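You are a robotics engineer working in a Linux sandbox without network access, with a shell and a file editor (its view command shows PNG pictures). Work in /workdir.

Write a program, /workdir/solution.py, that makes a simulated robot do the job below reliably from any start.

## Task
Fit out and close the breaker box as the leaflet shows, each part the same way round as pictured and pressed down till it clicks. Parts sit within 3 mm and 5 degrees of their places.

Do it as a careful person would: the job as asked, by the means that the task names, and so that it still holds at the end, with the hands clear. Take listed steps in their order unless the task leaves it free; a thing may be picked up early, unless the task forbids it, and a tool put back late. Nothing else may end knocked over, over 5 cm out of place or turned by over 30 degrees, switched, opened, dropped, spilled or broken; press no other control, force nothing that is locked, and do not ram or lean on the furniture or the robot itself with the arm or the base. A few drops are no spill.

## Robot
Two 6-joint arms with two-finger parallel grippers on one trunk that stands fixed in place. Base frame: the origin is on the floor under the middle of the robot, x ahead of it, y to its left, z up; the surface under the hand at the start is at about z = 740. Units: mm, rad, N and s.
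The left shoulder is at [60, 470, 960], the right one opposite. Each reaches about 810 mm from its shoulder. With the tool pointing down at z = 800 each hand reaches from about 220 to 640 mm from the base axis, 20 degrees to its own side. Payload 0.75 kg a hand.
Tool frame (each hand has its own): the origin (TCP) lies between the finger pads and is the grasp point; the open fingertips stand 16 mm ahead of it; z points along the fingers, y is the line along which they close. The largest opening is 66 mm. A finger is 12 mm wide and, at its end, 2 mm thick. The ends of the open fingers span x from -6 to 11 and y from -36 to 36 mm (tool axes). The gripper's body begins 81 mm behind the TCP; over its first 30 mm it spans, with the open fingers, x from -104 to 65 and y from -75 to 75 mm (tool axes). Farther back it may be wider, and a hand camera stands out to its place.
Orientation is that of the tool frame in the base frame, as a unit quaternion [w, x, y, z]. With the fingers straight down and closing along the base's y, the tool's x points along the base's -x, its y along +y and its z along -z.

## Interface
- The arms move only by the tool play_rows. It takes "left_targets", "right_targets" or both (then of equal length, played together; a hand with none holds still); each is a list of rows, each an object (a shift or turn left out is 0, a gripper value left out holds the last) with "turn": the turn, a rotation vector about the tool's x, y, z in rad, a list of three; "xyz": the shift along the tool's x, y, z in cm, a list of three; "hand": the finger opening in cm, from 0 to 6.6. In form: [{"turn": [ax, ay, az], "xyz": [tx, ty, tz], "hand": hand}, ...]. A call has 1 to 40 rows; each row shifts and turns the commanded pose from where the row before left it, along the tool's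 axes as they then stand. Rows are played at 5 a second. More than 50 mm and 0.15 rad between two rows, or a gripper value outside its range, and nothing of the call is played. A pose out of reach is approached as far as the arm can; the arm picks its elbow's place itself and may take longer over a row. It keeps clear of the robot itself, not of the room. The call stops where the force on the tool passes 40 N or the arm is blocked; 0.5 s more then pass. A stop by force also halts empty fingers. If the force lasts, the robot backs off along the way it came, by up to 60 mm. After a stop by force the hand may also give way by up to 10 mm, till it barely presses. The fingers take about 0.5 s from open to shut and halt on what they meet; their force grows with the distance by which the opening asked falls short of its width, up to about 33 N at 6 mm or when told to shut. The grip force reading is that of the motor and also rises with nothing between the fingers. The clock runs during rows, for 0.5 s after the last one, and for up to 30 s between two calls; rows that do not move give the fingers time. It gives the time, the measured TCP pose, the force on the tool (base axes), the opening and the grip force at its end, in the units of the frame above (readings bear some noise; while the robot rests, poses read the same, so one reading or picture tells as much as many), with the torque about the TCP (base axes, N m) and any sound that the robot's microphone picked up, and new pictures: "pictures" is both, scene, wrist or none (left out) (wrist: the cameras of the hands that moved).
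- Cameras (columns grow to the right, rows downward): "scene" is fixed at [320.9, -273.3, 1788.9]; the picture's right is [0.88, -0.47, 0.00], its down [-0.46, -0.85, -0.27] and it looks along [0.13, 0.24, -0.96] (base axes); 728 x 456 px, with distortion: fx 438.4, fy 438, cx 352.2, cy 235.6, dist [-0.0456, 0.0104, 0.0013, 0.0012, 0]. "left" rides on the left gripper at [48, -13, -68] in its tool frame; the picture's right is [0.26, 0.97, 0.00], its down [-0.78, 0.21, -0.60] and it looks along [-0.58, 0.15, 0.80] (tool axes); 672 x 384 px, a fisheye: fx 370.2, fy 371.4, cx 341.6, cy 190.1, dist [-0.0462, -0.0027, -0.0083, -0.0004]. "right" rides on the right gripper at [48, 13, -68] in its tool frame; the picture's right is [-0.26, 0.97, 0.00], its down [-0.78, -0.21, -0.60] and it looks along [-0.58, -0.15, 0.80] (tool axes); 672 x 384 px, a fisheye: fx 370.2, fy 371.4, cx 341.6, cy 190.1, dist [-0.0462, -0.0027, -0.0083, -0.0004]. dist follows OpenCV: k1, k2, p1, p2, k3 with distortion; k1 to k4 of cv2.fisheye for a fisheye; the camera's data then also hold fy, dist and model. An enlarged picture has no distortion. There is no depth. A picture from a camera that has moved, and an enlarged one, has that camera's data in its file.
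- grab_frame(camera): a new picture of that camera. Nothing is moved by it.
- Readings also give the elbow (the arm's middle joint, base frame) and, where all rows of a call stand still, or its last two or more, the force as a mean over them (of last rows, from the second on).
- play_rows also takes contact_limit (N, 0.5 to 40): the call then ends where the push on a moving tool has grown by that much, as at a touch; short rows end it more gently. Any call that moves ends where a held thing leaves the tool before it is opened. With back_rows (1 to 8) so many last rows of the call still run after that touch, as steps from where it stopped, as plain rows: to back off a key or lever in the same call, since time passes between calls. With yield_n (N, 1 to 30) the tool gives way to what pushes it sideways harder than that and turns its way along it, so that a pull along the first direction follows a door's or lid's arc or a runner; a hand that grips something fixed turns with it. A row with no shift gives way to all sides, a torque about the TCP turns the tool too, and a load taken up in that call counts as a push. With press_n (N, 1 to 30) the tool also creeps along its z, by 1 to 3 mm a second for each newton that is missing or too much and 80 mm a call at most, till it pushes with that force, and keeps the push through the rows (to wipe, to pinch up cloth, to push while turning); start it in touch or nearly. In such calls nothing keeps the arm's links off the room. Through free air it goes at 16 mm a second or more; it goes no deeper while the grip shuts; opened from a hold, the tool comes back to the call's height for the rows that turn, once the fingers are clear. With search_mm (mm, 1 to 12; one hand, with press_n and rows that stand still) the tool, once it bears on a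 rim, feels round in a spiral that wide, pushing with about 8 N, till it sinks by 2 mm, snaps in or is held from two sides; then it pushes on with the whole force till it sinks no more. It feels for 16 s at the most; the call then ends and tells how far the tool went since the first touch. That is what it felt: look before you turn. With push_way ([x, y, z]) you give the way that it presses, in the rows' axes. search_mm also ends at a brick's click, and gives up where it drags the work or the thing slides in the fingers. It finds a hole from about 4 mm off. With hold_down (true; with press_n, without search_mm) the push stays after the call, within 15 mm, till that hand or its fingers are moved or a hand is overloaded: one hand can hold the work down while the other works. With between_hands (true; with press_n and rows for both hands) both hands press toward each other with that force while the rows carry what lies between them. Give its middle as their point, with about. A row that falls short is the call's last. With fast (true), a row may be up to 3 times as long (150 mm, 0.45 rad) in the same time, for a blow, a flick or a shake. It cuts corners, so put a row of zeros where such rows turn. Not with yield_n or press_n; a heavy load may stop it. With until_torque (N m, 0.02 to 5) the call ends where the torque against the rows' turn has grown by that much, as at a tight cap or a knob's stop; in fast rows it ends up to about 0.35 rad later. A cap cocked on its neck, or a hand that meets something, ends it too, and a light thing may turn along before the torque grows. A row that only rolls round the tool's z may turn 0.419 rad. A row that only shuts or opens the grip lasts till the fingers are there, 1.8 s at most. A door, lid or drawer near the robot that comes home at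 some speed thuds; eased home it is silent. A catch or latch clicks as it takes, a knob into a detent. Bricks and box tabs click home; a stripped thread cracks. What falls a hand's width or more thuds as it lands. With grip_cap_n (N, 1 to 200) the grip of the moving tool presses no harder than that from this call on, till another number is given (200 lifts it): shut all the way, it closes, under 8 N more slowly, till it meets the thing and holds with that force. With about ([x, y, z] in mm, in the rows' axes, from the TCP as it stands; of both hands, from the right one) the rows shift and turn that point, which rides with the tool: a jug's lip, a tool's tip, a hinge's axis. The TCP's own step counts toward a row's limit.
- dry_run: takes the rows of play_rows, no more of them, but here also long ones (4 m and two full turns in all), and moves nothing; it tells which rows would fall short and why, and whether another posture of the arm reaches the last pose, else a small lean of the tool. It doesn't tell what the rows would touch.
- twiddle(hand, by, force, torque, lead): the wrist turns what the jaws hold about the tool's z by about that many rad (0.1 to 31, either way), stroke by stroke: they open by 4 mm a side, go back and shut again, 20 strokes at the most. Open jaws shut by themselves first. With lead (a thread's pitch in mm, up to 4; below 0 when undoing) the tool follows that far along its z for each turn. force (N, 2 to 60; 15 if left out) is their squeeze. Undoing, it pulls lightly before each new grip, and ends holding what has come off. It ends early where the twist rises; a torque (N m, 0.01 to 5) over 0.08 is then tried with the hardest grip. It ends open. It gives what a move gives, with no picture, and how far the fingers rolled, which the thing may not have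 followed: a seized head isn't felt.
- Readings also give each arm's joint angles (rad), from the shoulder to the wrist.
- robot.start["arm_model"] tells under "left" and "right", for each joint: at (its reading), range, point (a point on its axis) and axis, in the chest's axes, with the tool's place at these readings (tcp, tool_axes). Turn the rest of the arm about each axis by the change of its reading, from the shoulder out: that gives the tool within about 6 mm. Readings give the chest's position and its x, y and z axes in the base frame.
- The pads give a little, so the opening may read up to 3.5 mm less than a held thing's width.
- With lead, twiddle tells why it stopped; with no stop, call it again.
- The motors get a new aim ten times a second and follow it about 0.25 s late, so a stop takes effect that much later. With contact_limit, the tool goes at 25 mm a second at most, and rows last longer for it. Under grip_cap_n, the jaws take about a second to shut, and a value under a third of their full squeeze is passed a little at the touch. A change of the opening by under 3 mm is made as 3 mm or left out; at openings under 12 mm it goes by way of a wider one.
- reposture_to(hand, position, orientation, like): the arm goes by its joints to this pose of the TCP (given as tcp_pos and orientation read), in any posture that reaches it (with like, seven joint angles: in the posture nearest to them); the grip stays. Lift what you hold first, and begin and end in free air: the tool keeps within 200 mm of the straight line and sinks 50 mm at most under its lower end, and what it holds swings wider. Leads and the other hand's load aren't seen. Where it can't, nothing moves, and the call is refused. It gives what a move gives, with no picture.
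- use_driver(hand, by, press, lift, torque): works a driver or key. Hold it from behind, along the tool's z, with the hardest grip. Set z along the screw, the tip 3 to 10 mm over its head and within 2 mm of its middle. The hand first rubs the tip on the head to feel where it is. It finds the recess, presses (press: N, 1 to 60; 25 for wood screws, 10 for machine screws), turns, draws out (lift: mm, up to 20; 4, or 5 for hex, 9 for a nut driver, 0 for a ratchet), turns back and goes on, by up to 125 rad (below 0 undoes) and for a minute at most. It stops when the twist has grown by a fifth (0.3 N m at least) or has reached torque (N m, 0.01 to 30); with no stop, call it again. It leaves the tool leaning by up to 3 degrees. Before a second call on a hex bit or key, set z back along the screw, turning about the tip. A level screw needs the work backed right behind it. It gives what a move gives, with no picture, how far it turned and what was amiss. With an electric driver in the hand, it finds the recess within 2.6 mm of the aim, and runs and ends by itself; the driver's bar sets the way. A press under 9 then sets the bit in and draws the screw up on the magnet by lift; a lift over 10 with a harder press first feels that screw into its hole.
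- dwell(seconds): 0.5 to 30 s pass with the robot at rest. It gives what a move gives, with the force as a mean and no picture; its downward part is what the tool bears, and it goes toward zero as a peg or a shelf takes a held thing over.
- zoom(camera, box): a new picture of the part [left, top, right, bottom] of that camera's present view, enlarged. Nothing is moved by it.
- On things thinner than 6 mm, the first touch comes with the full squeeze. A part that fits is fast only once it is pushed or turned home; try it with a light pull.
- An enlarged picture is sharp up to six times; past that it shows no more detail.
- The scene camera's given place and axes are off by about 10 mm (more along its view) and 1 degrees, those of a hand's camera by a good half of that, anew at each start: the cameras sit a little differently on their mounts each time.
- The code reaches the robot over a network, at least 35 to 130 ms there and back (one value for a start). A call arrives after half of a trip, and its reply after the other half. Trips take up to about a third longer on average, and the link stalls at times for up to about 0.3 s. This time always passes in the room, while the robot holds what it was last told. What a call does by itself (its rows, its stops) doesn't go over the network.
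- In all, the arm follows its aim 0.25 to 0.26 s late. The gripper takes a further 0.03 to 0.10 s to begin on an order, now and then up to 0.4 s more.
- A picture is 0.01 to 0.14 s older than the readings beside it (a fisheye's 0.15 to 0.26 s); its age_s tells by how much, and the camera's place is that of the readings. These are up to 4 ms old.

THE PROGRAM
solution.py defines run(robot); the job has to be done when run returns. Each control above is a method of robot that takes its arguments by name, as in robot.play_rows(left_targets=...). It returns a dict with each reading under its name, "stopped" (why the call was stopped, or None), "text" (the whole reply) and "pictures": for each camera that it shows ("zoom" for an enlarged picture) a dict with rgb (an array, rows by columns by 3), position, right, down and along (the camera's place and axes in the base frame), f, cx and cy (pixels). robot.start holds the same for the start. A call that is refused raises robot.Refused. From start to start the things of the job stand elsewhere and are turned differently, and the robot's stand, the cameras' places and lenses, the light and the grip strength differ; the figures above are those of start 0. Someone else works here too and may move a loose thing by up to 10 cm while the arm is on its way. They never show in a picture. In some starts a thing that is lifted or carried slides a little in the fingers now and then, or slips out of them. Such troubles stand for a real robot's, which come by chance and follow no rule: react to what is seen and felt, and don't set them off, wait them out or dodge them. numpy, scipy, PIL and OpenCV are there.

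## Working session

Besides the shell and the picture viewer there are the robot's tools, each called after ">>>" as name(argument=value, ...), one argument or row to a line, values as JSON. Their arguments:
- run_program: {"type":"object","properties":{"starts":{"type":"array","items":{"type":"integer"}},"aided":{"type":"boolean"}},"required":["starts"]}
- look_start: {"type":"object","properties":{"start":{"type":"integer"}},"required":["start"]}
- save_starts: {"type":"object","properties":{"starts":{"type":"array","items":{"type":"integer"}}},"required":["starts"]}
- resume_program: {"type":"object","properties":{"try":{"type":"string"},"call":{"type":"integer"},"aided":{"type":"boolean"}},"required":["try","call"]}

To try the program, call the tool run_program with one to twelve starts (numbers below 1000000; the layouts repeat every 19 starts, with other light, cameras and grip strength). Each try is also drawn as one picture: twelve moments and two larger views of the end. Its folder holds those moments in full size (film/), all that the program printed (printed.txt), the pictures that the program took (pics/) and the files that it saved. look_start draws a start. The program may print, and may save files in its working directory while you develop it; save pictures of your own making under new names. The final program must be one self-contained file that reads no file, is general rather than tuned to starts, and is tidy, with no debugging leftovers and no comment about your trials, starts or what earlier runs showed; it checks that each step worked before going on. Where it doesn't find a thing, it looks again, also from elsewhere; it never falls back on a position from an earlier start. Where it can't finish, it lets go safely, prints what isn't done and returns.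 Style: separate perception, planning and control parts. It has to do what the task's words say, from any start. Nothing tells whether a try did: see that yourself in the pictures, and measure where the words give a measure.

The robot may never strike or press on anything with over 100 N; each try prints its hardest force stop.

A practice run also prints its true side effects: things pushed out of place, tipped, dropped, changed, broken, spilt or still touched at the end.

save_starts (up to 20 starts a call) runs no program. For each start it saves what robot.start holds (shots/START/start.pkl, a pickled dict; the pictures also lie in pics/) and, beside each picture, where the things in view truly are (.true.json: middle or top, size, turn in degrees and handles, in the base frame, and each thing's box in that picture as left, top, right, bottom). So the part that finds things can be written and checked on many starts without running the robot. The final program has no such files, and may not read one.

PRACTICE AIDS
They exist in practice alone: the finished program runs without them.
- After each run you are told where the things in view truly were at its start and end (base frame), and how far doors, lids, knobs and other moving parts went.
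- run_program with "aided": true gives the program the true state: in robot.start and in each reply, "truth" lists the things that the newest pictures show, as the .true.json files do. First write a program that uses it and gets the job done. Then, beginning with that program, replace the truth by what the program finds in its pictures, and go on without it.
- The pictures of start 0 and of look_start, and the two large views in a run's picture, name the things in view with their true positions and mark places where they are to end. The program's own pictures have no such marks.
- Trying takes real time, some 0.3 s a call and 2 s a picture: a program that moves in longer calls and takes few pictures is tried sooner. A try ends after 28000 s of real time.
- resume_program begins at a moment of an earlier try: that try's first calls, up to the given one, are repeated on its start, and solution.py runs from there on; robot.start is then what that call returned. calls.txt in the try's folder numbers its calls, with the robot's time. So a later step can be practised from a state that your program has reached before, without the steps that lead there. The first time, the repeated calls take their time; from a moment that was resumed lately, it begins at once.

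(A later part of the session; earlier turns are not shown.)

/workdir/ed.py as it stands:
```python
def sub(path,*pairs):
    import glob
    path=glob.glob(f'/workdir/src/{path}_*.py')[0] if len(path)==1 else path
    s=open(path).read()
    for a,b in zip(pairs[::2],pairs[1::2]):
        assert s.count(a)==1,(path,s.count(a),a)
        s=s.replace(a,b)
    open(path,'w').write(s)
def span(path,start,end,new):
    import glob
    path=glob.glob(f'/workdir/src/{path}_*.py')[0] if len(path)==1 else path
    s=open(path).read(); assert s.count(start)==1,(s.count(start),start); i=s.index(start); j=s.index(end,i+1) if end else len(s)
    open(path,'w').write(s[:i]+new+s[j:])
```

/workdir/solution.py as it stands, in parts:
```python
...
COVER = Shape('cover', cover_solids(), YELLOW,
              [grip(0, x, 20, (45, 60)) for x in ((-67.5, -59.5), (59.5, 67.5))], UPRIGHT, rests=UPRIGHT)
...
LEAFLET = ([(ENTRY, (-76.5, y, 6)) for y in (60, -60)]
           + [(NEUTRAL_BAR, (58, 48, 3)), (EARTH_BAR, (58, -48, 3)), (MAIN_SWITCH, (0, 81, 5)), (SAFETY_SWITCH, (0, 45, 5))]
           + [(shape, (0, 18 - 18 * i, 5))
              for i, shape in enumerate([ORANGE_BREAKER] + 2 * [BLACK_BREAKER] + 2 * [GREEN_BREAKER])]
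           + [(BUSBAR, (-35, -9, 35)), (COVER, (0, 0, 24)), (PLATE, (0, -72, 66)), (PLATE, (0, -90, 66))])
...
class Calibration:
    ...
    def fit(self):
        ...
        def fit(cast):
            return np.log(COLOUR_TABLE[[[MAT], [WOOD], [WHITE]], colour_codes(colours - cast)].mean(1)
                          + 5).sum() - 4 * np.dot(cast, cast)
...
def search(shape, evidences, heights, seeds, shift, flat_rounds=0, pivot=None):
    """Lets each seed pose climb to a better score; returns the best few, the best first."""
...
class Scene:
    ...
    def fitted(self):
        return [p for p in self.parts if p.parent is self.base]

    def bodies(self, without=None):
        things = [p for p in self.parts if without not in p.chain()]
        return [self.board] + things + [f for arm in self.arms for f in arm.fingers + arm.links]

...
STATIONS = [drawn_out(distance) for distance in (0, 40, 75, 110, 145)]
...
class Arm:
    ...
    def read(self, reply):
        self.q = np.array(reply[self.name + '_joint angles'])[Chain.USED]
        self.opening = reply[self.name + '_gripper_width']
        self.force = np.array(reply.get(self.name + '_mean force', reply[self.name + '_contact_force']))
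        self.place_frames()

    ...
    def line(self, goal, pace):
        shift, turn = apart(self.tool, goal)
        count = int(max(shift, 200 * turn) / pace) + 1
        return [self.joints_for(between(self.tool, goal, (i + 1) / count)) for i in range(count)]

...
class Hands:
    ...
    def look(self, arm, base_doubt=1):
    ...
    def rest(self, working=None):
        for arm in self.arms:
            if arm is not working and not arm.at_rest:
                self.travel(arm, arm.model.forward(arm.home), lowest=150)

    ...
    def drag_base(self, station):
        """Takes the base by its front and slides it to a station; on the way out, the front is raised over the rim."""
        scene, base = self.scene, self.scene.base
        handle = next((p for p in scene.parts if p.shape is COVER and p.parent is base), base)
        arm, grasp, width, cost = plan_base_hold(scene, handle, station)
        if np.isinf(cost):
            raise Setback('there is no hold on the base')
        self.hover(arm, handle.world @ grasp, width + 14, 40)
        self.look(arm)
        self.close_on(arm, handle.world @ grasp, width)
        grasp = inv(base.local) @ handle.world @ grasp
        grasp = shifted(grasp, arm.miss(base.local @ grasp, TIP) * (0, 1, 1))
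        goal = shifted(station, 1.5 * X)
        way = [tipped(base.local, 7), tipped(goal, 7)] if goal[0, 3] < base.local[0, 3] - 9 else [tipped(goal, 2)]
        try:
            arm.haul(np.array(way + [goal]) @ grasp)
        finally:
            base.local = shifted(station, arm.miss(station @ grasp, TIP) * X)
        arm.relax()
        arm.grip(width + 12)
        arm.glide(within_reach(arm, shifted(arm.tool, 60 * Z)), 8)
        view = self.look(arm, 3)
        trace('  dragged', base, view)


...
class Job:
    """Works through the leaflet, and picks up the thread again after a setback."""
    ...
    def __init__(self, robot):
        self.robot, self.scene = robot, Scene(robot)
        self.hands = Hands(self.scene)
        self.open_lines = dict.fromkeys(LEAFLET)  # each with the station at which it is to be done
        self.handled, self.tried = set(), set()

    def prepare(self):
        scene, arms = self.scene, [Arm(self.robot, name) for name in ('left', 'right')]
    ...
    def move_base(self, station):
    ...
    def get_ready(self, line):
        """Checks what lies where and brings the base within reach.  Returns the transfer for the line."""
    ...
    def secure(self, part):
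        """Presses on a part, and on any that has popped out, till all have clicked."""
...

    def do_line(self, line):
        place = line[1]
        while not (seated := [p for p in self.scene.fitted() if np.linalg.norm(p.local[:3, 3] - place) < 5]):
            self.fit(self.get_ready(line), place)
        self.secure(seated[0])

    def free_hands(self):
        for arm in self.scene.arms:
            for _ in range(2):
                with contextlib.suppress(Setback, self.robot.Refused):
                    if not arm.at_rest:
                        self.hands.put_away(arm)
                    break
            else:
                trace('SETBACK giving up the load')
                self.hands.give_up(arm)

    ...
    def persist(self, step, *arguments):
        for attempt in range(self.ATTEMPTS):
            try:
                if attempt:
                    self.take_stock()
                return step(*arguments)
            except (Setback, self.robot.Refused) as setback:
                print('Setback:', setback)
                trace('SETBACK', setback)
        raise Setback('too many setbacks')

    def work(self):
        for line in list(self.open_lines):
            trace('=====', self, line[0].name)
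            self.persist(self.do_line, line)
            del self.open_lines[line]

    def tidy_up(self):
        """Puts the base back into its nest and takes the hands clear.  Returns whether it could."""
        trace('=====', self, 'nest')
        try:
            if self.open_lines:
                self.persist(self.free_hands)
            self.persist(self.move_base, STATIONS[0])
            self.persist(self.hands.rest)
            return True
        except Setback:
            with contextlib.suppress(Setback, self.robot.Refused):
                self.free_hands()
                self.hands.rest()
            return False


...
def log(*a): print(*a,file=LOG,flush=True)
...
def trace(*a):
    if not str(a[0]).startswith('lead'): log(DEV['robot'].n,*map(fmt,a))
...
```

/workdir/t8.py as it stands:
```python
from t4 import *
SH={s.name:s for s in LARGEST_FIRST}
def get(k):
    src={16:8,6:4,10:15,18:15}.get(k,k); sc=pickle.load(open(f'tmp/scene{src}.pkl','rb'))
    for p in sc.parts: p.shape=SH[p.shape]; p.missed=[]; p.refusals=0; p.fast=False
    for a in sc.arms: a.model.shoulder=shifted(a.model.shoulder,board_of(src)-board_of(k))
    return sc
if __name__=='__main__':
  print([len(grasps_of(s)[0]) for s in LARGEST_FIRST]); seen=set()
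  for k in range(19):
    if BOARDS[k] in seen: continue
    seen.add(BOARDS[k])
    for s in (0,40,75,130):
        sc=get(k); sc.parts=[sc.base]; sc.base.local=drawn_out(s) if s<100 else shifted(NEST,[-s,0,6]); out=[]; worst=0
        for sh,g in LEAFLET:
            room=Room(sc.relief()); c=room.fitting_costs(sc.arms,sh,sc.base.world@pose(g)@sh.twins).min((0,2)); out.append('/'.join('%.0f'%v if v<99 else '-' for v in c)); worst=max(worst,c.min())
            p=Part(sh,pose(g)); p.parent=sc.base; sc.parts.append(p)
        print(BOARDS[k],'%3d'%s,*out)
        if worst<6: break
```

```bash
cd /workdir && cat src/c_kinematics.py src/d_vision.py; cat mk.sh mkdev.sh
```

```text
# ======================================================================================
# Kinematics
# ======================================================================================

class Chain:
    """An arm as built: waist, shoulder, elbow and a spherical wrist, with the shoulder as origin."""

    USED = [0, 1, 3, 4, 5, 6]

    def __init__(self, model):
        at, points, axes, self.limits = (np.array(model[key])[self.USED]
                                         for key in ('at', 'point', 'axis', 'range'))
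        self.shoulder = points[1]
        upper, fore = points[2] - points[1], points[4] - points[2]
        self.upper, self.fore = np.linalg.norm(upper), np.linalg.norm(fore)
        self.hand = np.linalg.norm(model['tcp'] - points[4])
        self.sign = np.sign(axes[0][2])
        ahead = np.array([np.cos(at[0]), self.sign * np.sin(at[0]), 0])
        self.crank = np.arctan2(upper @ ahead, upper[2]) - at[1]

    def frames(self, q):
        """Tool pose, and a point on and the direction of each joint's axis."""
        waist = rot(Z * self.sign * q[0])
        side = waist[:, 1]
        elbow = self.upper * (waist @ rot(Y * (q[1] + self.crank)))[:, 2]
        fore = waist @ rot(Y * (q[1] + q[2])) @ rot(Z * self.sign * q[3])
        wrist = elbow + self.fore * fore[:, 2]
        tool = fore @ rot(Y * q[4]) @ rot(Z * self.sign * q[5])
        points = np.array([0 * elbow, 0 * elbow, elbow, wrist, wrist, wrist])
        axes = np.array([self.sign * Z, side, side, self.sign * fore[:, 2], fore[:, 1],
                         self.sign * tool[:, 2]])
        return pose(wrist + self.hand * tool[:, 2], tool), points, axes

    def solve(self, tools):
        """Joint angles (elbow up, wrist bent down) and wrist distances for an array of poses."""
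        turn = tools[..., :3, :3]
        wrist = tools[..., :3, 3] - self.hand * turn[..., 2]
        reach = np.linalg.norm(wrist, axis=-1)
        bearing = np.arctan2(wrist[..., 1], wrist[..., 0])
        bend = np.arccos(np.clip((reach ** 2 - self.upper ** 2 - self.fore ** 2)
                                 / (2 * self.upper * self.fore), -1, 1))
        lean = (np.arccos(wrist[..., 2] / reach)
                - np.arctan2(self.fore * np.sin(bend), self.upper + self.fore * np.cos(bend)))
        c, s, cp, sp = np.cos(bearing), np.sin(bearing), np.cos(lean + bend), np.sin(lean + bend)
        fore = np.stack([np.stack([c * cp, s * cp, -sp], -1), np.stack([-s, c, 0 * c], -1),
                         np.stack([c * sp, s * sp, cp], -1)], -2)
        rest = fore @ turn
        q = np.stack([self.sign * bearing, lean - self.crank, bend + self.crank,
                      self.sign * np.arctan2(rest[..., 1, 2], rest[..., 0, 2]),
                      np.arccos(np.clip(rest[..., 2, 2], -1, 1)),
                      self.sign * np.arctan2(rest[..., 2, 1], -rest[..., 2, 0])], -1)
        return q, reach


class Calibration:
    """An arm as it truly is: its shoulder's pose, its joints' offsets and its camera's mount.

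    All three are fitted to the camera poses that the pictures have given so far.
    """

    JOINT_NOISE = np.array([0.6, 0.6, 0.6, 1.5, 1.5, 1.5]) / 1000
    PRIOR = block_diag(spread((25, 25, 15), (0.25, 0.25, 1.0)),
                       np.diag([0.005, 0.012, 0.012, 0.05, 0.04, 0.06]) ** 2, spread(5, 0.5))

    def __init__(self, chain, shoulder, mount):
        self.chain, self.nominal = chain, (shoulder, mount)
        self.shoulder, self.offsets, self.mount = shoulder, np.zeros(6), mount
        self.covariance = self.PRIOR
        self.sightings, self.mounts = [], []

    def frames(self, q):
        tool, points, axes = self.chain.frames(q + self.offsets)
        return self.shoulder @ tool, apply(self.shoulder, points), axes @ self.shoulder[:3, :3].T

    def forward(self, q):
        return self.frames(q)[0]

    def solve(self, tools):
        q, reach = self.chain.solve(inv(self.shoulder) @ tools)
        return q - self.offsets, reach

    def linearised(self, q):
        """The camera's pose, its slope in the fitted values, and the scatter that they leave."""
        tool, points, axes = self.frames(q)
        camera = tool @ self.mount
        turn = camera[:3, :3]
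        joints = np.c_[np.cross(axes, camera[:3, 3] - points) @ turn, axes @ turn].T
        slope = np.c_[adjoint(inv(camera) @ self.shoulder), joints, np.eye(6)]
        return camera, slope, joints * self.JOINT_NOISE ** 2 @ joints.T + spread(0.3, 0.1)

    def doubt(self, q):
        """Covariance of the tool's pose, as far as it shows in the hand's pictures."""
        _, slope, noise = self.linearised(q)
        carry = adjoint(self.mount)
        return carry @ (slope @ self.covariance @ slope.T + noise) @ carry.T

    def add_sighting(self, q, tool, information):
        carry = adjoint(inv(self.mount))
        doubt = carry @ np.linalg.inv(information + np.linalg.inv(spread(50, 20))) @ carry.T
        self.sightings.append((q, tool @ self.mount, np.linalg.inv(4 * doubt + self.linearised(q)[2])))
        del self.sightings[8:-32]
        self.fit()

    def add_mount(self, mount, information):
        doubt = np.linalg.inv(information + np.linalg.inv(spread(50, 20)))
        self.mounts.append((mount, np.linalg.inv(9 * doubt + spread(0.3, 0.1))))
        self.fit()

    def fit(self):
        stiffness = np.linalg.inv(self.PRIOR)
        for _ in range(4 if len(self.sightings) < 10 else 1):
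            pull = np.r_[difference(self.shoulder, self.nominal[0]), -self.offsets,
                         difference(self.mount, self.nominal[1])]
            terms = [(np.eye(18)[12:], difference(self.mount, m), w) for m, w in self.mounts]
            for q, seen, weight in self.sightings:
                camera, slope, _ = self.linearised(q)
                terms.append((slope, difference(camera, seen), weight))
            step, trust = np.zeros(18), np.ones(len(terms))
            for _ in range(3):
                self.covariance = np.linalg.inv(
                    stiffness + sum(t * s.T @ w @ s for t, (s, _, w) in zip(trust, terms)))
                step = self.covariance @ (stiffness @ pull
                                          + sum(t * s.T @ w @ r for t, (s, r, w) in zip(trust, terms)))
                trust = [1 / (1 + (r - s @ step) @ w @ (r - s @ step) / 15) for s, r, w in terms]
            self.shoulder, self.mount = nudged(self.shoulder, step[:6]), nudged(self.mount, step[12:])
            self.offsets = self.offsets + step[6:12]


# ======================================================================================
# Perception: fitting models to pictures
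# ======================================================================================

# Each material's hue as (log red/green, log blue/green), its scatter in hue and in saturation,
# and the range of its log brightness.
COLOURS = {MAT: (-0.325, -0.02, 0.035, 0.04, 3.3, 5.2), WOOD: (0.155, -0.47, 0.04, 0.06, 3.6, 5.6),
           PINE: (0.02, -0.17, 0.035, 0.04, 4.1, 5.7), WHITE: (-0.05, -0.01, 0.045, 0.04, 4.3, 6.0),
           DARK: (-0.03, -0.01, 0.07, 0.06, 2.0, 4.6), BLUE: (-0.72, 0.42, 0.12, 0.18, 3.2, 5.3),
           GREEN: (-0.88, -0.44, 0.07, 0.22, 3.4, 5.4), ORANGE: (0.6, -0.37, 0.13, 0.1, 3.6, 5.3),
           AMBER: (0.5, -1.05, 0.1, 0.2, 3.6, 5.4), RED: (1.08, -0.17, 0.1, 0.15, 2.8, 4.7),
           YELLOW: (0.09, -1.05, 0.07, 0.18, 3.9, 5.7), BRASS: (0.05, -0.3, 0.09, 0.25, 3.2, 5.6),
           GREY: (-0.05, 0.02, 0.07, 0.06, 2.2, 4.85), SHADE: (-0.05, -0.15, 0.2, 0.2, 2.0, 4.15)}
HUE_STEP, HUE_BINS, SHADE_STEP, SHADE_BINS = 0.02, 160, 0.15, 42
GLARE = 0  # the code of an overexposed pixel


def colour_table():
    """For each material and each quantised colour: how well they go together (0 to 250)."""
    hues = (np.arange(HUE_BINS) - HUE_BINS // 2) * HUE_STEP
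    a, b, shade = np.meshgrid(hues, hues, np.arange(SHADE_BINS) * SHADE_STEP, indexing='ij')
    table = np.full((OTHER + 1, a.size), 125, np.uint8)
    grain = 1.8 * np.exp(-shade)
    for material, (red, blue, across, along, darkest, brightest) in COLOURS.items():
        c, s = unit([red, blue])
        distance = ((((a - red) * c + (b - blue) * s) / np.hypot(along, grain)) ** 2
                    + (((a - red) * s - (b - blue) * c) / np.hypot(across, grain)) ** 2
                    + ((shade - np.clip(shade, darkest, brightest)) / 0.09) ** 2)
        table[material] = (250 / (1 + (distance / 7) ** 2)).ravel()
    table[[WHITE, PINE], GLARE] = 250
    return table


COLOUR_TABLE = colour_table()


def hue_and_shade(rgb):
    log = np.log(rgb.astype(np.float32) + 8)
    return cv2.transform(log, np.float32([[1, -1, 0], [0, -1, 1], [0, 1, 0]]))


def colour_codes(colours):
    hue = np.clip(colours[..., :2] / HUE_STEP + HUE_BINS // 2 + 0.5, 0, HUE_BINS - 1).astype(np.int32)
    shade = np.clip(colours[..., 2] / SHADE_STEP + 0.5, 0, SHADE_BINS - 1).astype(np.int32)
    return (hue[..., 0] * HUE_BINS + hue[..., 1]) * SHADE_BINS + shade


def colour_cast(colours, guess):
    """A picture's cast and exposure: the shift that makes mat, wood and white look as they should."""
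    colours = colours[::8, ::8].reshape(-1, 3)
    if guess is None:
        def fit(cast):
            return np.log(COLOUR_TABLE[[[MAT], [WOOD], [WHITE]], colour_codes(colours - cast)].mean(1)
                          + 5).sum() - 4 * np.dot(cast, cast)
        shifts = np.arange(-0.24, 0.25, 0.03)
        guess = np.array(max(itertools.product(shifts, shifts, [0]), key=fit))
    mat = colours[np.linalg.norm((colours - guess)[:, :2] - COLOURS[MAT][:2], axis=1) < 0.08]
    if len(mat) < 0.05 * len(colours):
        return guess
    return np.r_[np.median(mat[:, :2], axis=0) - COLOURS[MAT][:2], np.percentile(mat[:, 2], 70) - 4.86]


class Frame:
    """A pose relative to a parent frame (None: the board), with the solids that it carries."""

    def __init__(self, local, parent=None, solids=()):
        self.local, self.parent, self.solids = local, parent, list(solids)

    @property
    def world(self):
        return self.local if self.parent is None else self.parent.world @ self.local

    def chain(self):
        return [self] + (self.parent.chain() if self.parent else [])

    def attach(self, parent):
        self.local = self.world if parent is None else inv(parent.world) @ self.world
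        self.parent = parent


class Camera(Frame):
    tint = None


def camera_pose(picture):
    axes = np.stack([picture['right'], picture['down'], picture['along']], axis=1)
    return pose(picture['position'], Rotation.from_matrix(axes).as_matrix())


def sample(image, pixels):
    flat = pixels.reshape(len(pixels), -1, 2).astype(np.float32)
    values = cv2.remap(image, flat, None, cv2.INTER_LINEAR, borderMode=cv2.BORDER_REPLICATE)
    return values.reshape(pixels.shape[:-1] + image.shape[2:])


class Outline:
    """Points on the visible edges of some bodies in one view."""

    def __init__(self, view, bodies, **columns):
        self.view, self.bodies, self.columns = view, bodies, columns
        self.__dict__.update(columns)

    def __len__(self):
        return len(self.owner)

    def only(self, keep):
        return Outline(self.view, self.bodies, **{k: v[keep] for k, v in self.columns.items()})

    def in_camera(self):
        to_camera = inv(self.view.camera.world)
        poses = np.array([to_camera @ b.world for b in self.bodies])[self.owner]
        return np.einsum('nij,nj->ni', poses[:, :3, :3], self.point) + poses[:, :3, 3]

    def sway(self, frame):
        """For each point 1, -1 or 0: it moves in the picture with, against or not with the frame."""
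        carried = np.array([frame in b.chain() for b in self.bodies], int)
        return carried[self.owner] - (frame in self.view.camera.chain())

    def jacobian(self, frames):
        """Motion of the points across their edges (pixels) for steps of the frames."""
        p = self.in_camera()
        slope = np.c_[self.normal, -(self.normal * p[:, :2]).sum(1) / p[:, 2]] * (self.view.f / p[:, 2:])
        blocks = []
        for frame in frames:
            to_frame = inv(frame.world) @ self.view.camera.world
            s = slope @ to_frame[:3, :3].T
            blocks.append(np.c_[s, np.cross(apply(to_frame, p), s)] * self.sway(frame)[:, None])
        return np.hstack(blocks)


class View:
    """An undistorted picture, the frame of the camera that took it, and bodies that are not in it."""

    def __init__(self, picture, camera, unseen=()):
        self.camera, self.rgb, self.unseen = camera, picture['rgb'], unseen
        self.f, self.centre = picture['f'], np.array([picture['cx'], picture['cy']])
        self.size = np.array(self.rgb.shape[1::-1])
        smooth = cv2.GaussianBlur(self.rgb.astype(np.float32), (0, 0), 0.8)
        log, colours = np.log(smooth + 20), hue_and_shade(smooth)
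        self.gradient = [cv2.Sobel(log, -1, dx, 1 - dx, scale=1 / 8) for dx in (1, 0)]
        tint = colour_cast(colours, camera.tint)
        camera.tint = tint if camera.tint is None else 0.7 * camera.tint + 0.3 * tint
        colours -= np.float32(np.r_[tint[:2], (tint[2] + camera.tint[2]) / 2])
        self.codes = colour_codes(colours)
        self.codes[cv2.inRange(smooth, (238, 238, 215), (256,) * 3) > 0] = GLARE

    def likeness(self, materials, pixels):
        """How well the colours at the pixels go with the materials."""
        u, v = (np.clip(pixels[..., i] + 0.5, 0, self.size[i] - 1).astype(int) for i in (0, 1))
        return COLOUR_TABLE[materials, self.codes[v, u]] * np.float32(1 / 250)

    def pixels(self, in_camera):
        return self.centre + self.f * in_camera[..., :2] / np.maximum(in_camera[..., 2:], 1)

    def project(self, points):
        return self.pixels(apply(inv(self.camera.world), points))

    def rays(self, pixels):
        return np.concatenate([(pixels - self.centre) / self.f, np.ones_like(pixels[..., :1])], -1)

    def on_plane(self, pixels, height):
        camera = self.camera.world
        rays = self.rays(np.asarray(pixels, float)) @ camera[:3, :3].T
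        return camera[:3, 3] + rays * (height - camera[2, 3]) / rays[..., 2:]

    def shows(self, pixels, margin=0):
        return ((pixels >= margin) & (pixels <= self.size - 1 - margin)).all(-1)

    def placed(self, bodies):
        """The solids that reach into the picture, in the camera's frame."""
        to_camera, result = inv(self.camera.world), []
        for index, body in enumerate(bodies):
            a = to_camera @ body.world
            for solid in () if body in self.unseen else body.solids:
                vertices = apply(a, solid.vertices)
                pixels = self.pixels(vertices)
                low, high = pixels.min(0), pixels.max(0)
                if vertices[:, 2].max() > 5 and (high > 0).all() and (low < self.size).all():
                    normals = solid.planes[:, :3] @ a[:3, :3].T
                    result.append((index, solid, vertices, normals,
                                   solid.planes[:, 3] - normals @ a[:3, 3], low, high))
        return result

    def cast(self, placed, pixels):
        """For each pixel: the nearest solid's index (-1: none), its depth and its normal."""
        rays, u, v = np.float32(self.rays(pixels)), pixels[:, 0], pixels[:, 1]
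        hit, depth, facing = np.full(len(u), -1), np.full(len(u), 1e5), np.zeros((len(u), 3))
        for k, (_, _, _, normals, heights, low, high) in enumerate(placed):
            near = np.flatnonzero((u >= low[0]) & (u <= high[0]) & (v >= low[1]) & (v <= high[1]))
            if not len(near):
                continue
            slope = rays[near] @ np.float32(normals.T)
            t = np.float32(-heights) / np.where(slope == 0, 1e-12, slope)
            entering = np.where(slope < 0, t, -1e9)
            first, last = entering.max(1), np.where(slope < 0, 1e9, t).min(1)
            good = (first < last) & (first > 0) & (first < depth[near])
            near = near[good]
            hit[near], depth[near], facing[near] = k, first[good], normals[entering[good].argmax(1)]
        return hit, depth, facing

    def outline(self, bodies, traced, spacing=6):
        """Points along those edges of the traced bodies that show between unlike surfaces."""
        placed = self.placed(bodies)
        ends, local, source = [np.zeros((0, 2, 3))], [np.zeros((0, 2, 3))], [np.zeros(0, int)]
        for k, (index, solid, vertices, _, heights, _, _) in enumerate(placed):
            if bodies[index] in traced:
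                edges = solid.edges[(heights[solid.edges[:, 2:]] > 0).any(1), :2]
                ends.append(vertices[edges])
                local.append(solid.vertices[edges])
                source.append(np.full(len(edges), k))
        ends, local, source = map(np.concatenate, (ends, local, source))
        along = ends[:, 1] - ends[:, 0]
        middle = ends.mean(1)
        extent = np.linalg.norm(np.cross(along, middle), axis=1) / (middle ** 2).sum(1) * self.f
        counts = np.minimum(np.round(extent / spacing), 150).astype(int)
        edge = np.repeat(np.arange(len(ends)), counts)
        share = ((np.arange(len(edge)) - (np.cumsum(counts) - counts)[edge] + 0.5) / counts[edge])[:, None]
        points = ends[edge, 0] + share * along[edge]
        keep = (points[:, 2] > 20) & self.shows(self.pixels(points), 4)
        edge, share, points = edge[keep], share[keep], points[keep]
        pixels = self.pixels(points)
        normal = unit(np.cross(points, along[edge])[:, :2])
        hit, depth, facing = (a.reshape(3, len(edge), *a.shape[1:]) for a in self.cast(
            placed, np.concatenate([pixels - 0.7 * normal, pixels + 0.7 * normal, pixels])))
        visible = (depth[2] > points[:, 2] - 0.3) & (hit[:2] == source[edge]).any(0)
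        hit, depth = hit[:2], depth[:2]
        materials = np.array([p[1].material for p in placed] + [OTHER])[hit]
        unlike = ((materials[0] != materials[1]) | ((facing[0] * facing[1]).sum(1) < 0.6)
                  | (np.ptp(depth, axis=0) > 2 + 8 * points[:, 2] / self.f))
        owner = np.array([p[0] for p in placed] + [0], int)[source[edge]]
        return Outline(self, bodies, owner=owner, edge=edge, normal=normal, sides=materials.T,
                       solid=np.array([p[1] for p in placed] + [None])[source[edge]],
                       point=local[edge, 0] * (1 - share) + local[edge, 1] * share).only(visible & unlike)

    def strength(self, outline, pixels):
        """How much the picture looks like the outline's edges (0 to 1), and the bare contrast."""
        gu, gv = (sample(g, pixels) for g in self.gradient)
        nu, nv = (outline.normal[:, i, None, None] for i in (0, 1))
        across, along = gu * nu + gv * nv, gu * nv - gv * nu
        contrast = np.sqrt(np.maximum((across ** 2).sum(-1) - 3 * (along ** 2).sum(-1), 0))
        result = contrast / (contrast + np.where(outline.sides[:, :1] == outline.sides[:, 1:], 0.04, 0.08))
        for side, away in enumerate((-2.5, 2.5)):
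            like = self.likeness(outline.sides[:, side, None], pixels + away * outline.normal[:, None])
            result *= 0.35 + 0.65 * maximum_filter1d(like, 3)
        return result, contrast

    def match(self, outline, reach):
        """Offset (pixels) from each point to the likeliest edge across it, and a weight."""
        offsets = np.arange(-reach - 1, reach + 1.1, 0.5 if reach < 5 else 1.0)
        pixels = self.pixels(outline.in_camera())[:, None] + offsets[:, None] * outline.normal[:, None]
        raw = np.stack(self.strength(outline, pixels), -1)
        total, count = raw.copy(), np.ones((len(raw), 1, 1))
        for lag in (1, 2):
            same = (outline.edge[lag:] == outline.edge[:-lag])[:, None, None]
            total[lag:] += same * raw[:-lag]
            total[:-lag] += same * raw[lag:]
            count[lag:] += same
            count[:-lag] += same
        score, contrast = np.moveaxis(total / count, -1, 0)
        left, mid, right = contrast[:, :-2], contrast[:, 1:-1], contrast[:, 2:]
        peaks = score[:, 1:-1] * (mid >= left) * (mid > right)
        best = (peaks * np.exp(-0.7 * (offsets[1:-1] / reach) ** 2)).argmax(1)
        a, b, c, weight = (s[np.arange(len(best)), best] for s in (left, mid, right, peaks))
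        fine = np.clip(0.5 * (a - c) / np.minimum(a - 2 * b + c, -1e-6), -0.5, 0.5)
        return offsets[best + 1] + fine * (offsets[1] - offsets[0]), weight

    def grid(self, step, low=(0, 0), high=(1e4, 1e4)):
        """Pixels (row, column, 2) at even steps within a box."""
        low, high = np.maximum(low, 0), np.minimum(high, self.size - 1)
        return np.stack(np.meshgrid(*[np.arange(a, b, step) for a, b in zip(low, high)]), -1).astype(float)


def align(view, bodies, frame, covariance, rounds=7, tries=1500):
    """Moves a frame that carries the view's camera till the colours roughly fit the bodies."""
    rng = np.random.default_rng(0)
    placed, grid = view.placed(bodies), view.grid(4)
    pixels = grid[::2, ::2].reshape(-1, 2)
    hit, depth, _ = view.cast(placed, pixels)
    materials = np.array([OTHER if frame in bodies[p[0]].chain() else p[1].material
                          for p in placed] + [OTHER])[hit]
    present = [m for m in np.unique(materials) if m not in (OTHER, BRASS, DARK, GREY)]
    if not present:
        return
    chosen = [rng.permutation(np.flatnonzero(materials == m)) for m in present]
    chosen = np.concatenate([c[:int(3 * np.sqrt(len(c)))] for c in chosen])
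    layer = np.searchsorted(present, materials[chosen])
    mount = inv(frame.world) @ view.camera.world
    points = apply(mount, view.rays(pixels[chosen]) * depth[chosen, None])
    maps = [view.likeness(m, grid) for m in present]
    mean, scatter, stiffness = np.zeros(6), covariance * 1.5, np.linalg.inv(covariance)
    for _ in range(rounds):
        steps = rng.multivariate_normal(mean, scatter, tries)
        moved = (points - steps[:, None, :3]) @ Rotation.from_rotvec(steps[:, 3:]).as_matrix()
        at = view.pixels(apply(inv(mount), moved)) / 4
        blur = np.clip(0.15 * np.median(at.std(0)), 0.6, 5)
        stack = np.array([cv2.GaussianBlur(m, (0, 0), blur) for m in maps])
        u, v = (np.clip(at[..., i] + 0.5, 0, stack.shape[2 - i] - 1).astype(int) for i in (0, 1))
        score = stack[layer, v, u].mean(1) - 0.001 * ((steps @ stiffness) * steps).sum(1)
        best = steps[np.argsort(-score)[:tries // 50]]
        mean, scatter = best[:10].mean(0), np.cov(best.T) + 0.08 * scatter
    frame.local = nudged(frame.local, mean)


def refine(views, bodies, traced, priors, reaches=(8, 5, 3, 2), spacing=6):
    """Moves the frames in priors {frame: (mean, covariance)} till the edges fit the views.

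    Returns the information matrix that the pictures give about these frames.
    """
    frames = list(priors)
    stiffness = block_diag(*[np.linalg.inv(priors[f][1]) for f in frames])
    information = np.zeros_like(stiffness)
    for stage, reach in enumerate(reaches):
        if stage % 2 == 0:
            outlines = [o for o in (v.outline(bodies, traced, spacing) for v in views) if len(o)]
        if not outlines:
            break
        jacobian = np.vstack([o.jacobian(frames) for o in outlines])
        offset, weight = np.hstack([o.view.match(o, reach) for o in outlines])
        weight = weight * np.hstack([np.bincount(o.edge)[o.edge] ** -0.4 for o in outlines])
        pull = np.hstack([difference(f.local, priors[f][0]) for f in frames])
        step = np.zeros(len(pull))
        for width in reach * np.array([1, 0.6, 0.4, 0.3]):
            w = weight / (1 + ((offset - jacobian @ step) / width) ** 2) ** 2 / max(width, 0.8) ** 2
            information = jacobian.T @ (w[:, None] * jacobian)
            step = np.linalg.solve(information + stiffness, jacobian.T @ (w * offset) + stiffness @ pull)
        for frame, part in zip(frames, step.reshape(-1, 6)):
            frame.local = nudged(frame.local, part)
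    return information


def agreement(views, bodies, traced, spacing=6):
    """Mean edge strength along the traced bodies' outlines, and the number of points on them."""
    scores = [np.zeros(0)]
    for view in views:
        outline = view.outline(bodies, traced, spacing)
        if len(outline):
            offset, weight = view.match(outline, 2)
            scores.append(weight * np.exp(-(offset / 1.5) ** 2))
    scores = np.concatenate(scores)
    return scores.sum() / (len(scores) + 3), len(scores)

#!/bin/sh
cat src/[a-y]_*.py > lib.py
#!/bin/sh
./mk.sh; (echo "import os; os.environ['OPENBLAS_NUM_THREADS']='1'"; cat lib.py dev.py; echo "cv2.setNumThreads(1)"; [ -n "$1" ] && echo "RESUME='$1'") > solution.py; python3 -m pyflakes solution.py 2>/dev/null | head; python3 -c "import ast;ast.parse(open('solution.py').read())"
```

```bash
cd /workdir && python3 - <<'E'
import glob,re,collections
C=collections.Counter()
for f in sorted(glob.glob('runs/0[12]*/log.txt')):
    try: J={l.split()[0]:l.split()[2] for l in open(f.replace('log','joints'))}
    except: continue
    for l in open(f):
        if 'heard' in l:
            for s in re.findall(r'heard: ([^\']*)',l)[0].split(', '): C[s,J.get(l.split()[1])]+=1
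print(sorted(C.items(),key=str))
E
cat > tmp/e.py <<'E'
from ed import *
sub('j',"""        self.handled, self.tried = set(), set()
""","""        self.handled, self.tried = set(), set()
        self.troubles = (Setback, robot.Refused, ValueError, IndexError, cv2.error)  # the last three: a useless picture
""",
"""    def do_line(self, line):
        place = line[1]
        while not (seated := [p for p in self.scene.fitted() if np.linalg.norm(p.local[:3, 3] - place) < 5]):
            self.fit(self.get_ready(line), place)
        self.secure(seated[0])
""","""    def do_line(self, line):
        place = line[1]
        while not self.scene.part_in(place):
            self.fit(self.get_ready(line), place)
        self.secure(self.scene.part_in(place))
""",
"""                with contextlib.suppress(Setback, self.robot.Refused):
                    if not""","""                with contextlib.suppress(*self.troubles):
                    if not""",
"""            except (Setback, self.robot.Refused) as setback:
                print('Setback:', setback)
                trace('SETBACK', setback)
""","""            except self.troubles as setback:
                print('Setback:', setback)
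                trace('SETBACK', setback, '' if isinstance(setback, Setback) else 'CRASH ' + traceback.format_exc())
""")
span('j',"    def tidy_up(self):",None,'''    def finish(self):
        """Puts the base back into its nest, sees that the cover has stayed on, and takes the hands clear."""
        self.move_base(STATIONS[0])
        if not self.open_lines and (cover := self.scene.part_in(dict(LEAFLET)[COVER])):
            self.secure(cover)
        self.hands.rest()

    def tidy_up(self):
        """Ends the job, done or not.  Returns whether the base is in its nest and the hands are clear."""
        trace('=====', self, 'nest')
        try:
            if self.open_lines:
                self.persist(self.free_hands)
            self.persist(self.finish)
            return True
        except Setback:
            with contextlib.suppress(*self.troubles):
                self.free_hands()
                self.hands.rest()
            return False


def run(robot):
    cv2.setNumThreads(1)
    job = Job(robot)
    try:
        job.prepare()
        job.work()
    except job.troubles as setback:
        print(f'Giving up: {setback}.')
    tidy = not job.scene.arms or job.tidy_up()
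    undone = [f'fitting the {shape.name}' for shape, place in LEAFLET
              if (shape, place) in job.open_lines or not job.scene.part_in(place)] + ['tidying up'] * (not tidy)
    print('Not done: ' + ', '.join(undone) if undone else 'The breaker box is fitted out and closed.')
''')
sub('f',"""    def bodies(self, without=None):""","""    def part_in(self, place):
        return next((p for p in self.fitted() if np.linalg.norm(p.local[:3, 3] - place) < 5), None)

    def bodies(self, without=None):""")
E
python3 - < tmp/e.py
cat > mkfinal.py <<'E'
import ast,glob,re,sys
src=''.join(open(f).read() for f in sorted(glob.glob('/workdir/src/[a-y]_*.py')))
lines=src.split('\n'); drop=set()
def is_trace(n): return isinstance(n,ast.Call) and getattr(n.func,'id','')=='trace' or isinstance(n,ast.IfExp) and is_trace(n.body)
for n in ast.walk(ast.parse(src)):
    if isinstance(n,ast.Expr) and is_trace(n.value): drop|=set(range(n.lineno-1,n.end_lineno))
s='\n'.join(l for i,l in enumerate(lines) if i not in drop and '# DEV' not in l)
s=s.replace("        view = self.look(arm, 3)\n","        self.look(arm, 3)\n")
s=re.sub(r'\n+(# ={20,}\n# [^=\n]+\n# ={20,}\n)\n*',r'\n\n\n\1\n',s)
tree=ast.parse(s)
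assert not re.search(r'\btrace\(|traceback|DEV',s)
# unused names
for f in ast.walk(tree):
    if isinstance(f,ast.FunctionDef):
        st={n.id for n in ast.walk(f) if isinstance(n,ast.Name) and isinstance(n.ctx,ast.Store)}|{a.arg for a in f.args.args}
        ld={n.id for n in ast.walk(f) if isinstance(n,ast.Name) and isinstance(n.ctx,ast.Load)}
        if st-ld-{'_','self'}: print('unused in',f.name,st-ld-{'_','self'})
names=set(re.findall(r'(?:def|class) (\w+)',s))|set(re.findall(r'self\.(\w+)',s))|set(re.findall(r'\b[A-Z][A-Z_]+\b',s))
print('used once:',[n for n in names if len(re.findall(r'\b'+n+r'\b',s))==1],'long lines:',sum(len(l)>130 for l in s.split('\n')),'lines',s.count('\n'))
open(sys.argv[1] if len(sys.argv)>1 else '/workdir/solution.py','w').write(s)
E
python3 mkfinal.py tmp/final.py; awk 'length>125' tmp/final.py | wc -l; sed -n 1,40p t10.py | cut -c1-200
```

```text
[(('pop', 'follow_freely'), 4), (('pop', 'lower'), 7), (('pop', 'press'), 40), (('pop', 'relax'), 4), (('pop', 'swing'), 1), (('pop', 'work_in'), 5), (('snap', 'let_go'), 25), (('snap', 'line_up'), 3), (('snap', 'lower'), 3), (('snap', 'press'), 477), (('snap', 'work_in'), 9)]
0
# logic test with a stub robot
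from t8 import *
import traceback
st=load('runs/016_start19/survey.pkl')[0]['start']
class R:
    class Refused(Exception): pass
    start=st; n=0; t=0
    def reposture_to(s,hand,**kw): return s.play_rows(**{hand+'_targets':[{}]})
    def play_rows(s,**kw):
        (k,rows),=kw.items(); a=s.arms[k.split('_')[0]]; s.n+=1; s.t+=0.6+0.2*len(rows); lo,hi=a.lags(a.q)-a.learnt_lag-a.trim; q=np.clip(a.q,a.aim-hi,a.aim-lo); o=a.opening
        if 'hand' in rows[0]: o=max(rows[0]['hand']*10,s.width-1)
        return {a.name+'_joint angles':np.insert(q,2,0),a.name+'_gripper_width':o,a.name+'_contact_force':[0,0,0],'stopped':None,'text':''}
co=Hands.close_on
def close_on(s,arm,tool,w):
    arm.robot.width=w; r=co(s,arm,tool,w); arm.robot.width=0; return r
Hands.close_on=close_on
def press(s,g,p,f,c): s.clicks+=1; s.robot.n+=4; return True
Arm.press=press; lib.glance=lambda *a:None; lib.refit_held=lambda *a:1; Scene.relocate=lambda *a:True; Scene.overview=lambda s:0; Scene.strays=lambda *a:[]; Scene.survey=lambda *a:0; Scene.find_base=l
for k in [int(a) for a in sys.argv[1:]] or RUNS:
    sc=get(k); r=R(); r.width=0; r.arms={a.name:a for a in sc.arms}; t=time.process_time(); out=[]
    lib.print=lambda *a: out.append(a[-1]) if 'clicked' not in a[0] else 0
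    for a in sc.arms:
        a.robot=r; a.load=None; a.pops=[]; a.shoulder=pose(st['chest position']+a.chain.shoulder); a.q=a.aim=a.home=a.chain.solve(inv(a.shoulder)@leaning_tool([200,700*a.side,1000],50*a.side,0,0))[0];
    j=Job(r); j.scene=sc; j.hands=Hands(sc); j.ATTEMPTS=3
    try: j.open_lines=plan_stations(sc); j.work(); out.append(j.tidy_up())
    except Setback as e: out.append(e)
    print(k,'calls',r.n,'t %.0f cpu %.0f'%(r.t,time.process_time()-t),*out)Traceback (most recent call last):
  File "/workdir/mkfinal.py", line 11, in <module>
    assert not re.search(r'\btrace\(|traceback|DEV',s)
           ^^^^^^^^^^^^^^^^^^^^^^^^^^^^^^^^^^^^^^^^^^^
AssertionError
awk: fatal: cannot open file `tmp/final.py' for reading: No such file or directory
```

```bash
cd /workdir && sed -i "s/r'\\\\btrace\\\\(|/r'(?<!np.)\\\\btrace\\\\(|/" mkfinal.py && grep -n assert mkfinal.py && python3 mkfinal.py tmp/final.py; awk 'length>125' tmp/final.py | wc -l; ./mk.sh; (timeout 500 python3 t10.py 1 12 > tmp/a.txt 2>&1 & timeout 500 python3 t10.py 17 0 > tmp/b.txt 2>&1; wait); tail -n5 tmp/a.txt tmp/b.txt | cut -c1-250
```

```text
11:assert not re.search(r'(?<!np.)\btrace\(|traceback|DEV',s)
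used once: ['__dict__', '__len__', 'INTER_LINEAR', 'MORPH_CLOSE', 'BORDER_REPLICATE', 'CC_STAT_AREA', 'run'] long lines: 3 lines 2554
12
==> tmp/a.txt <==
1 calls 750 t 1199 cpu 62 True
12 calls 344 t 596 cpu 37 the main switch had to be pushed free the main switch had to be pushed free the main switch had to be pushed free too many setbacks

==> tmp/b.txt <==
17 calls 825 t 1229 cpu 63 True
0 calls 785 t 1222 cpu 51 True
```

```bash
cd /workdir && cp -r src bak/src027 && ./mkdev.sh
```

```text
(no output)
```

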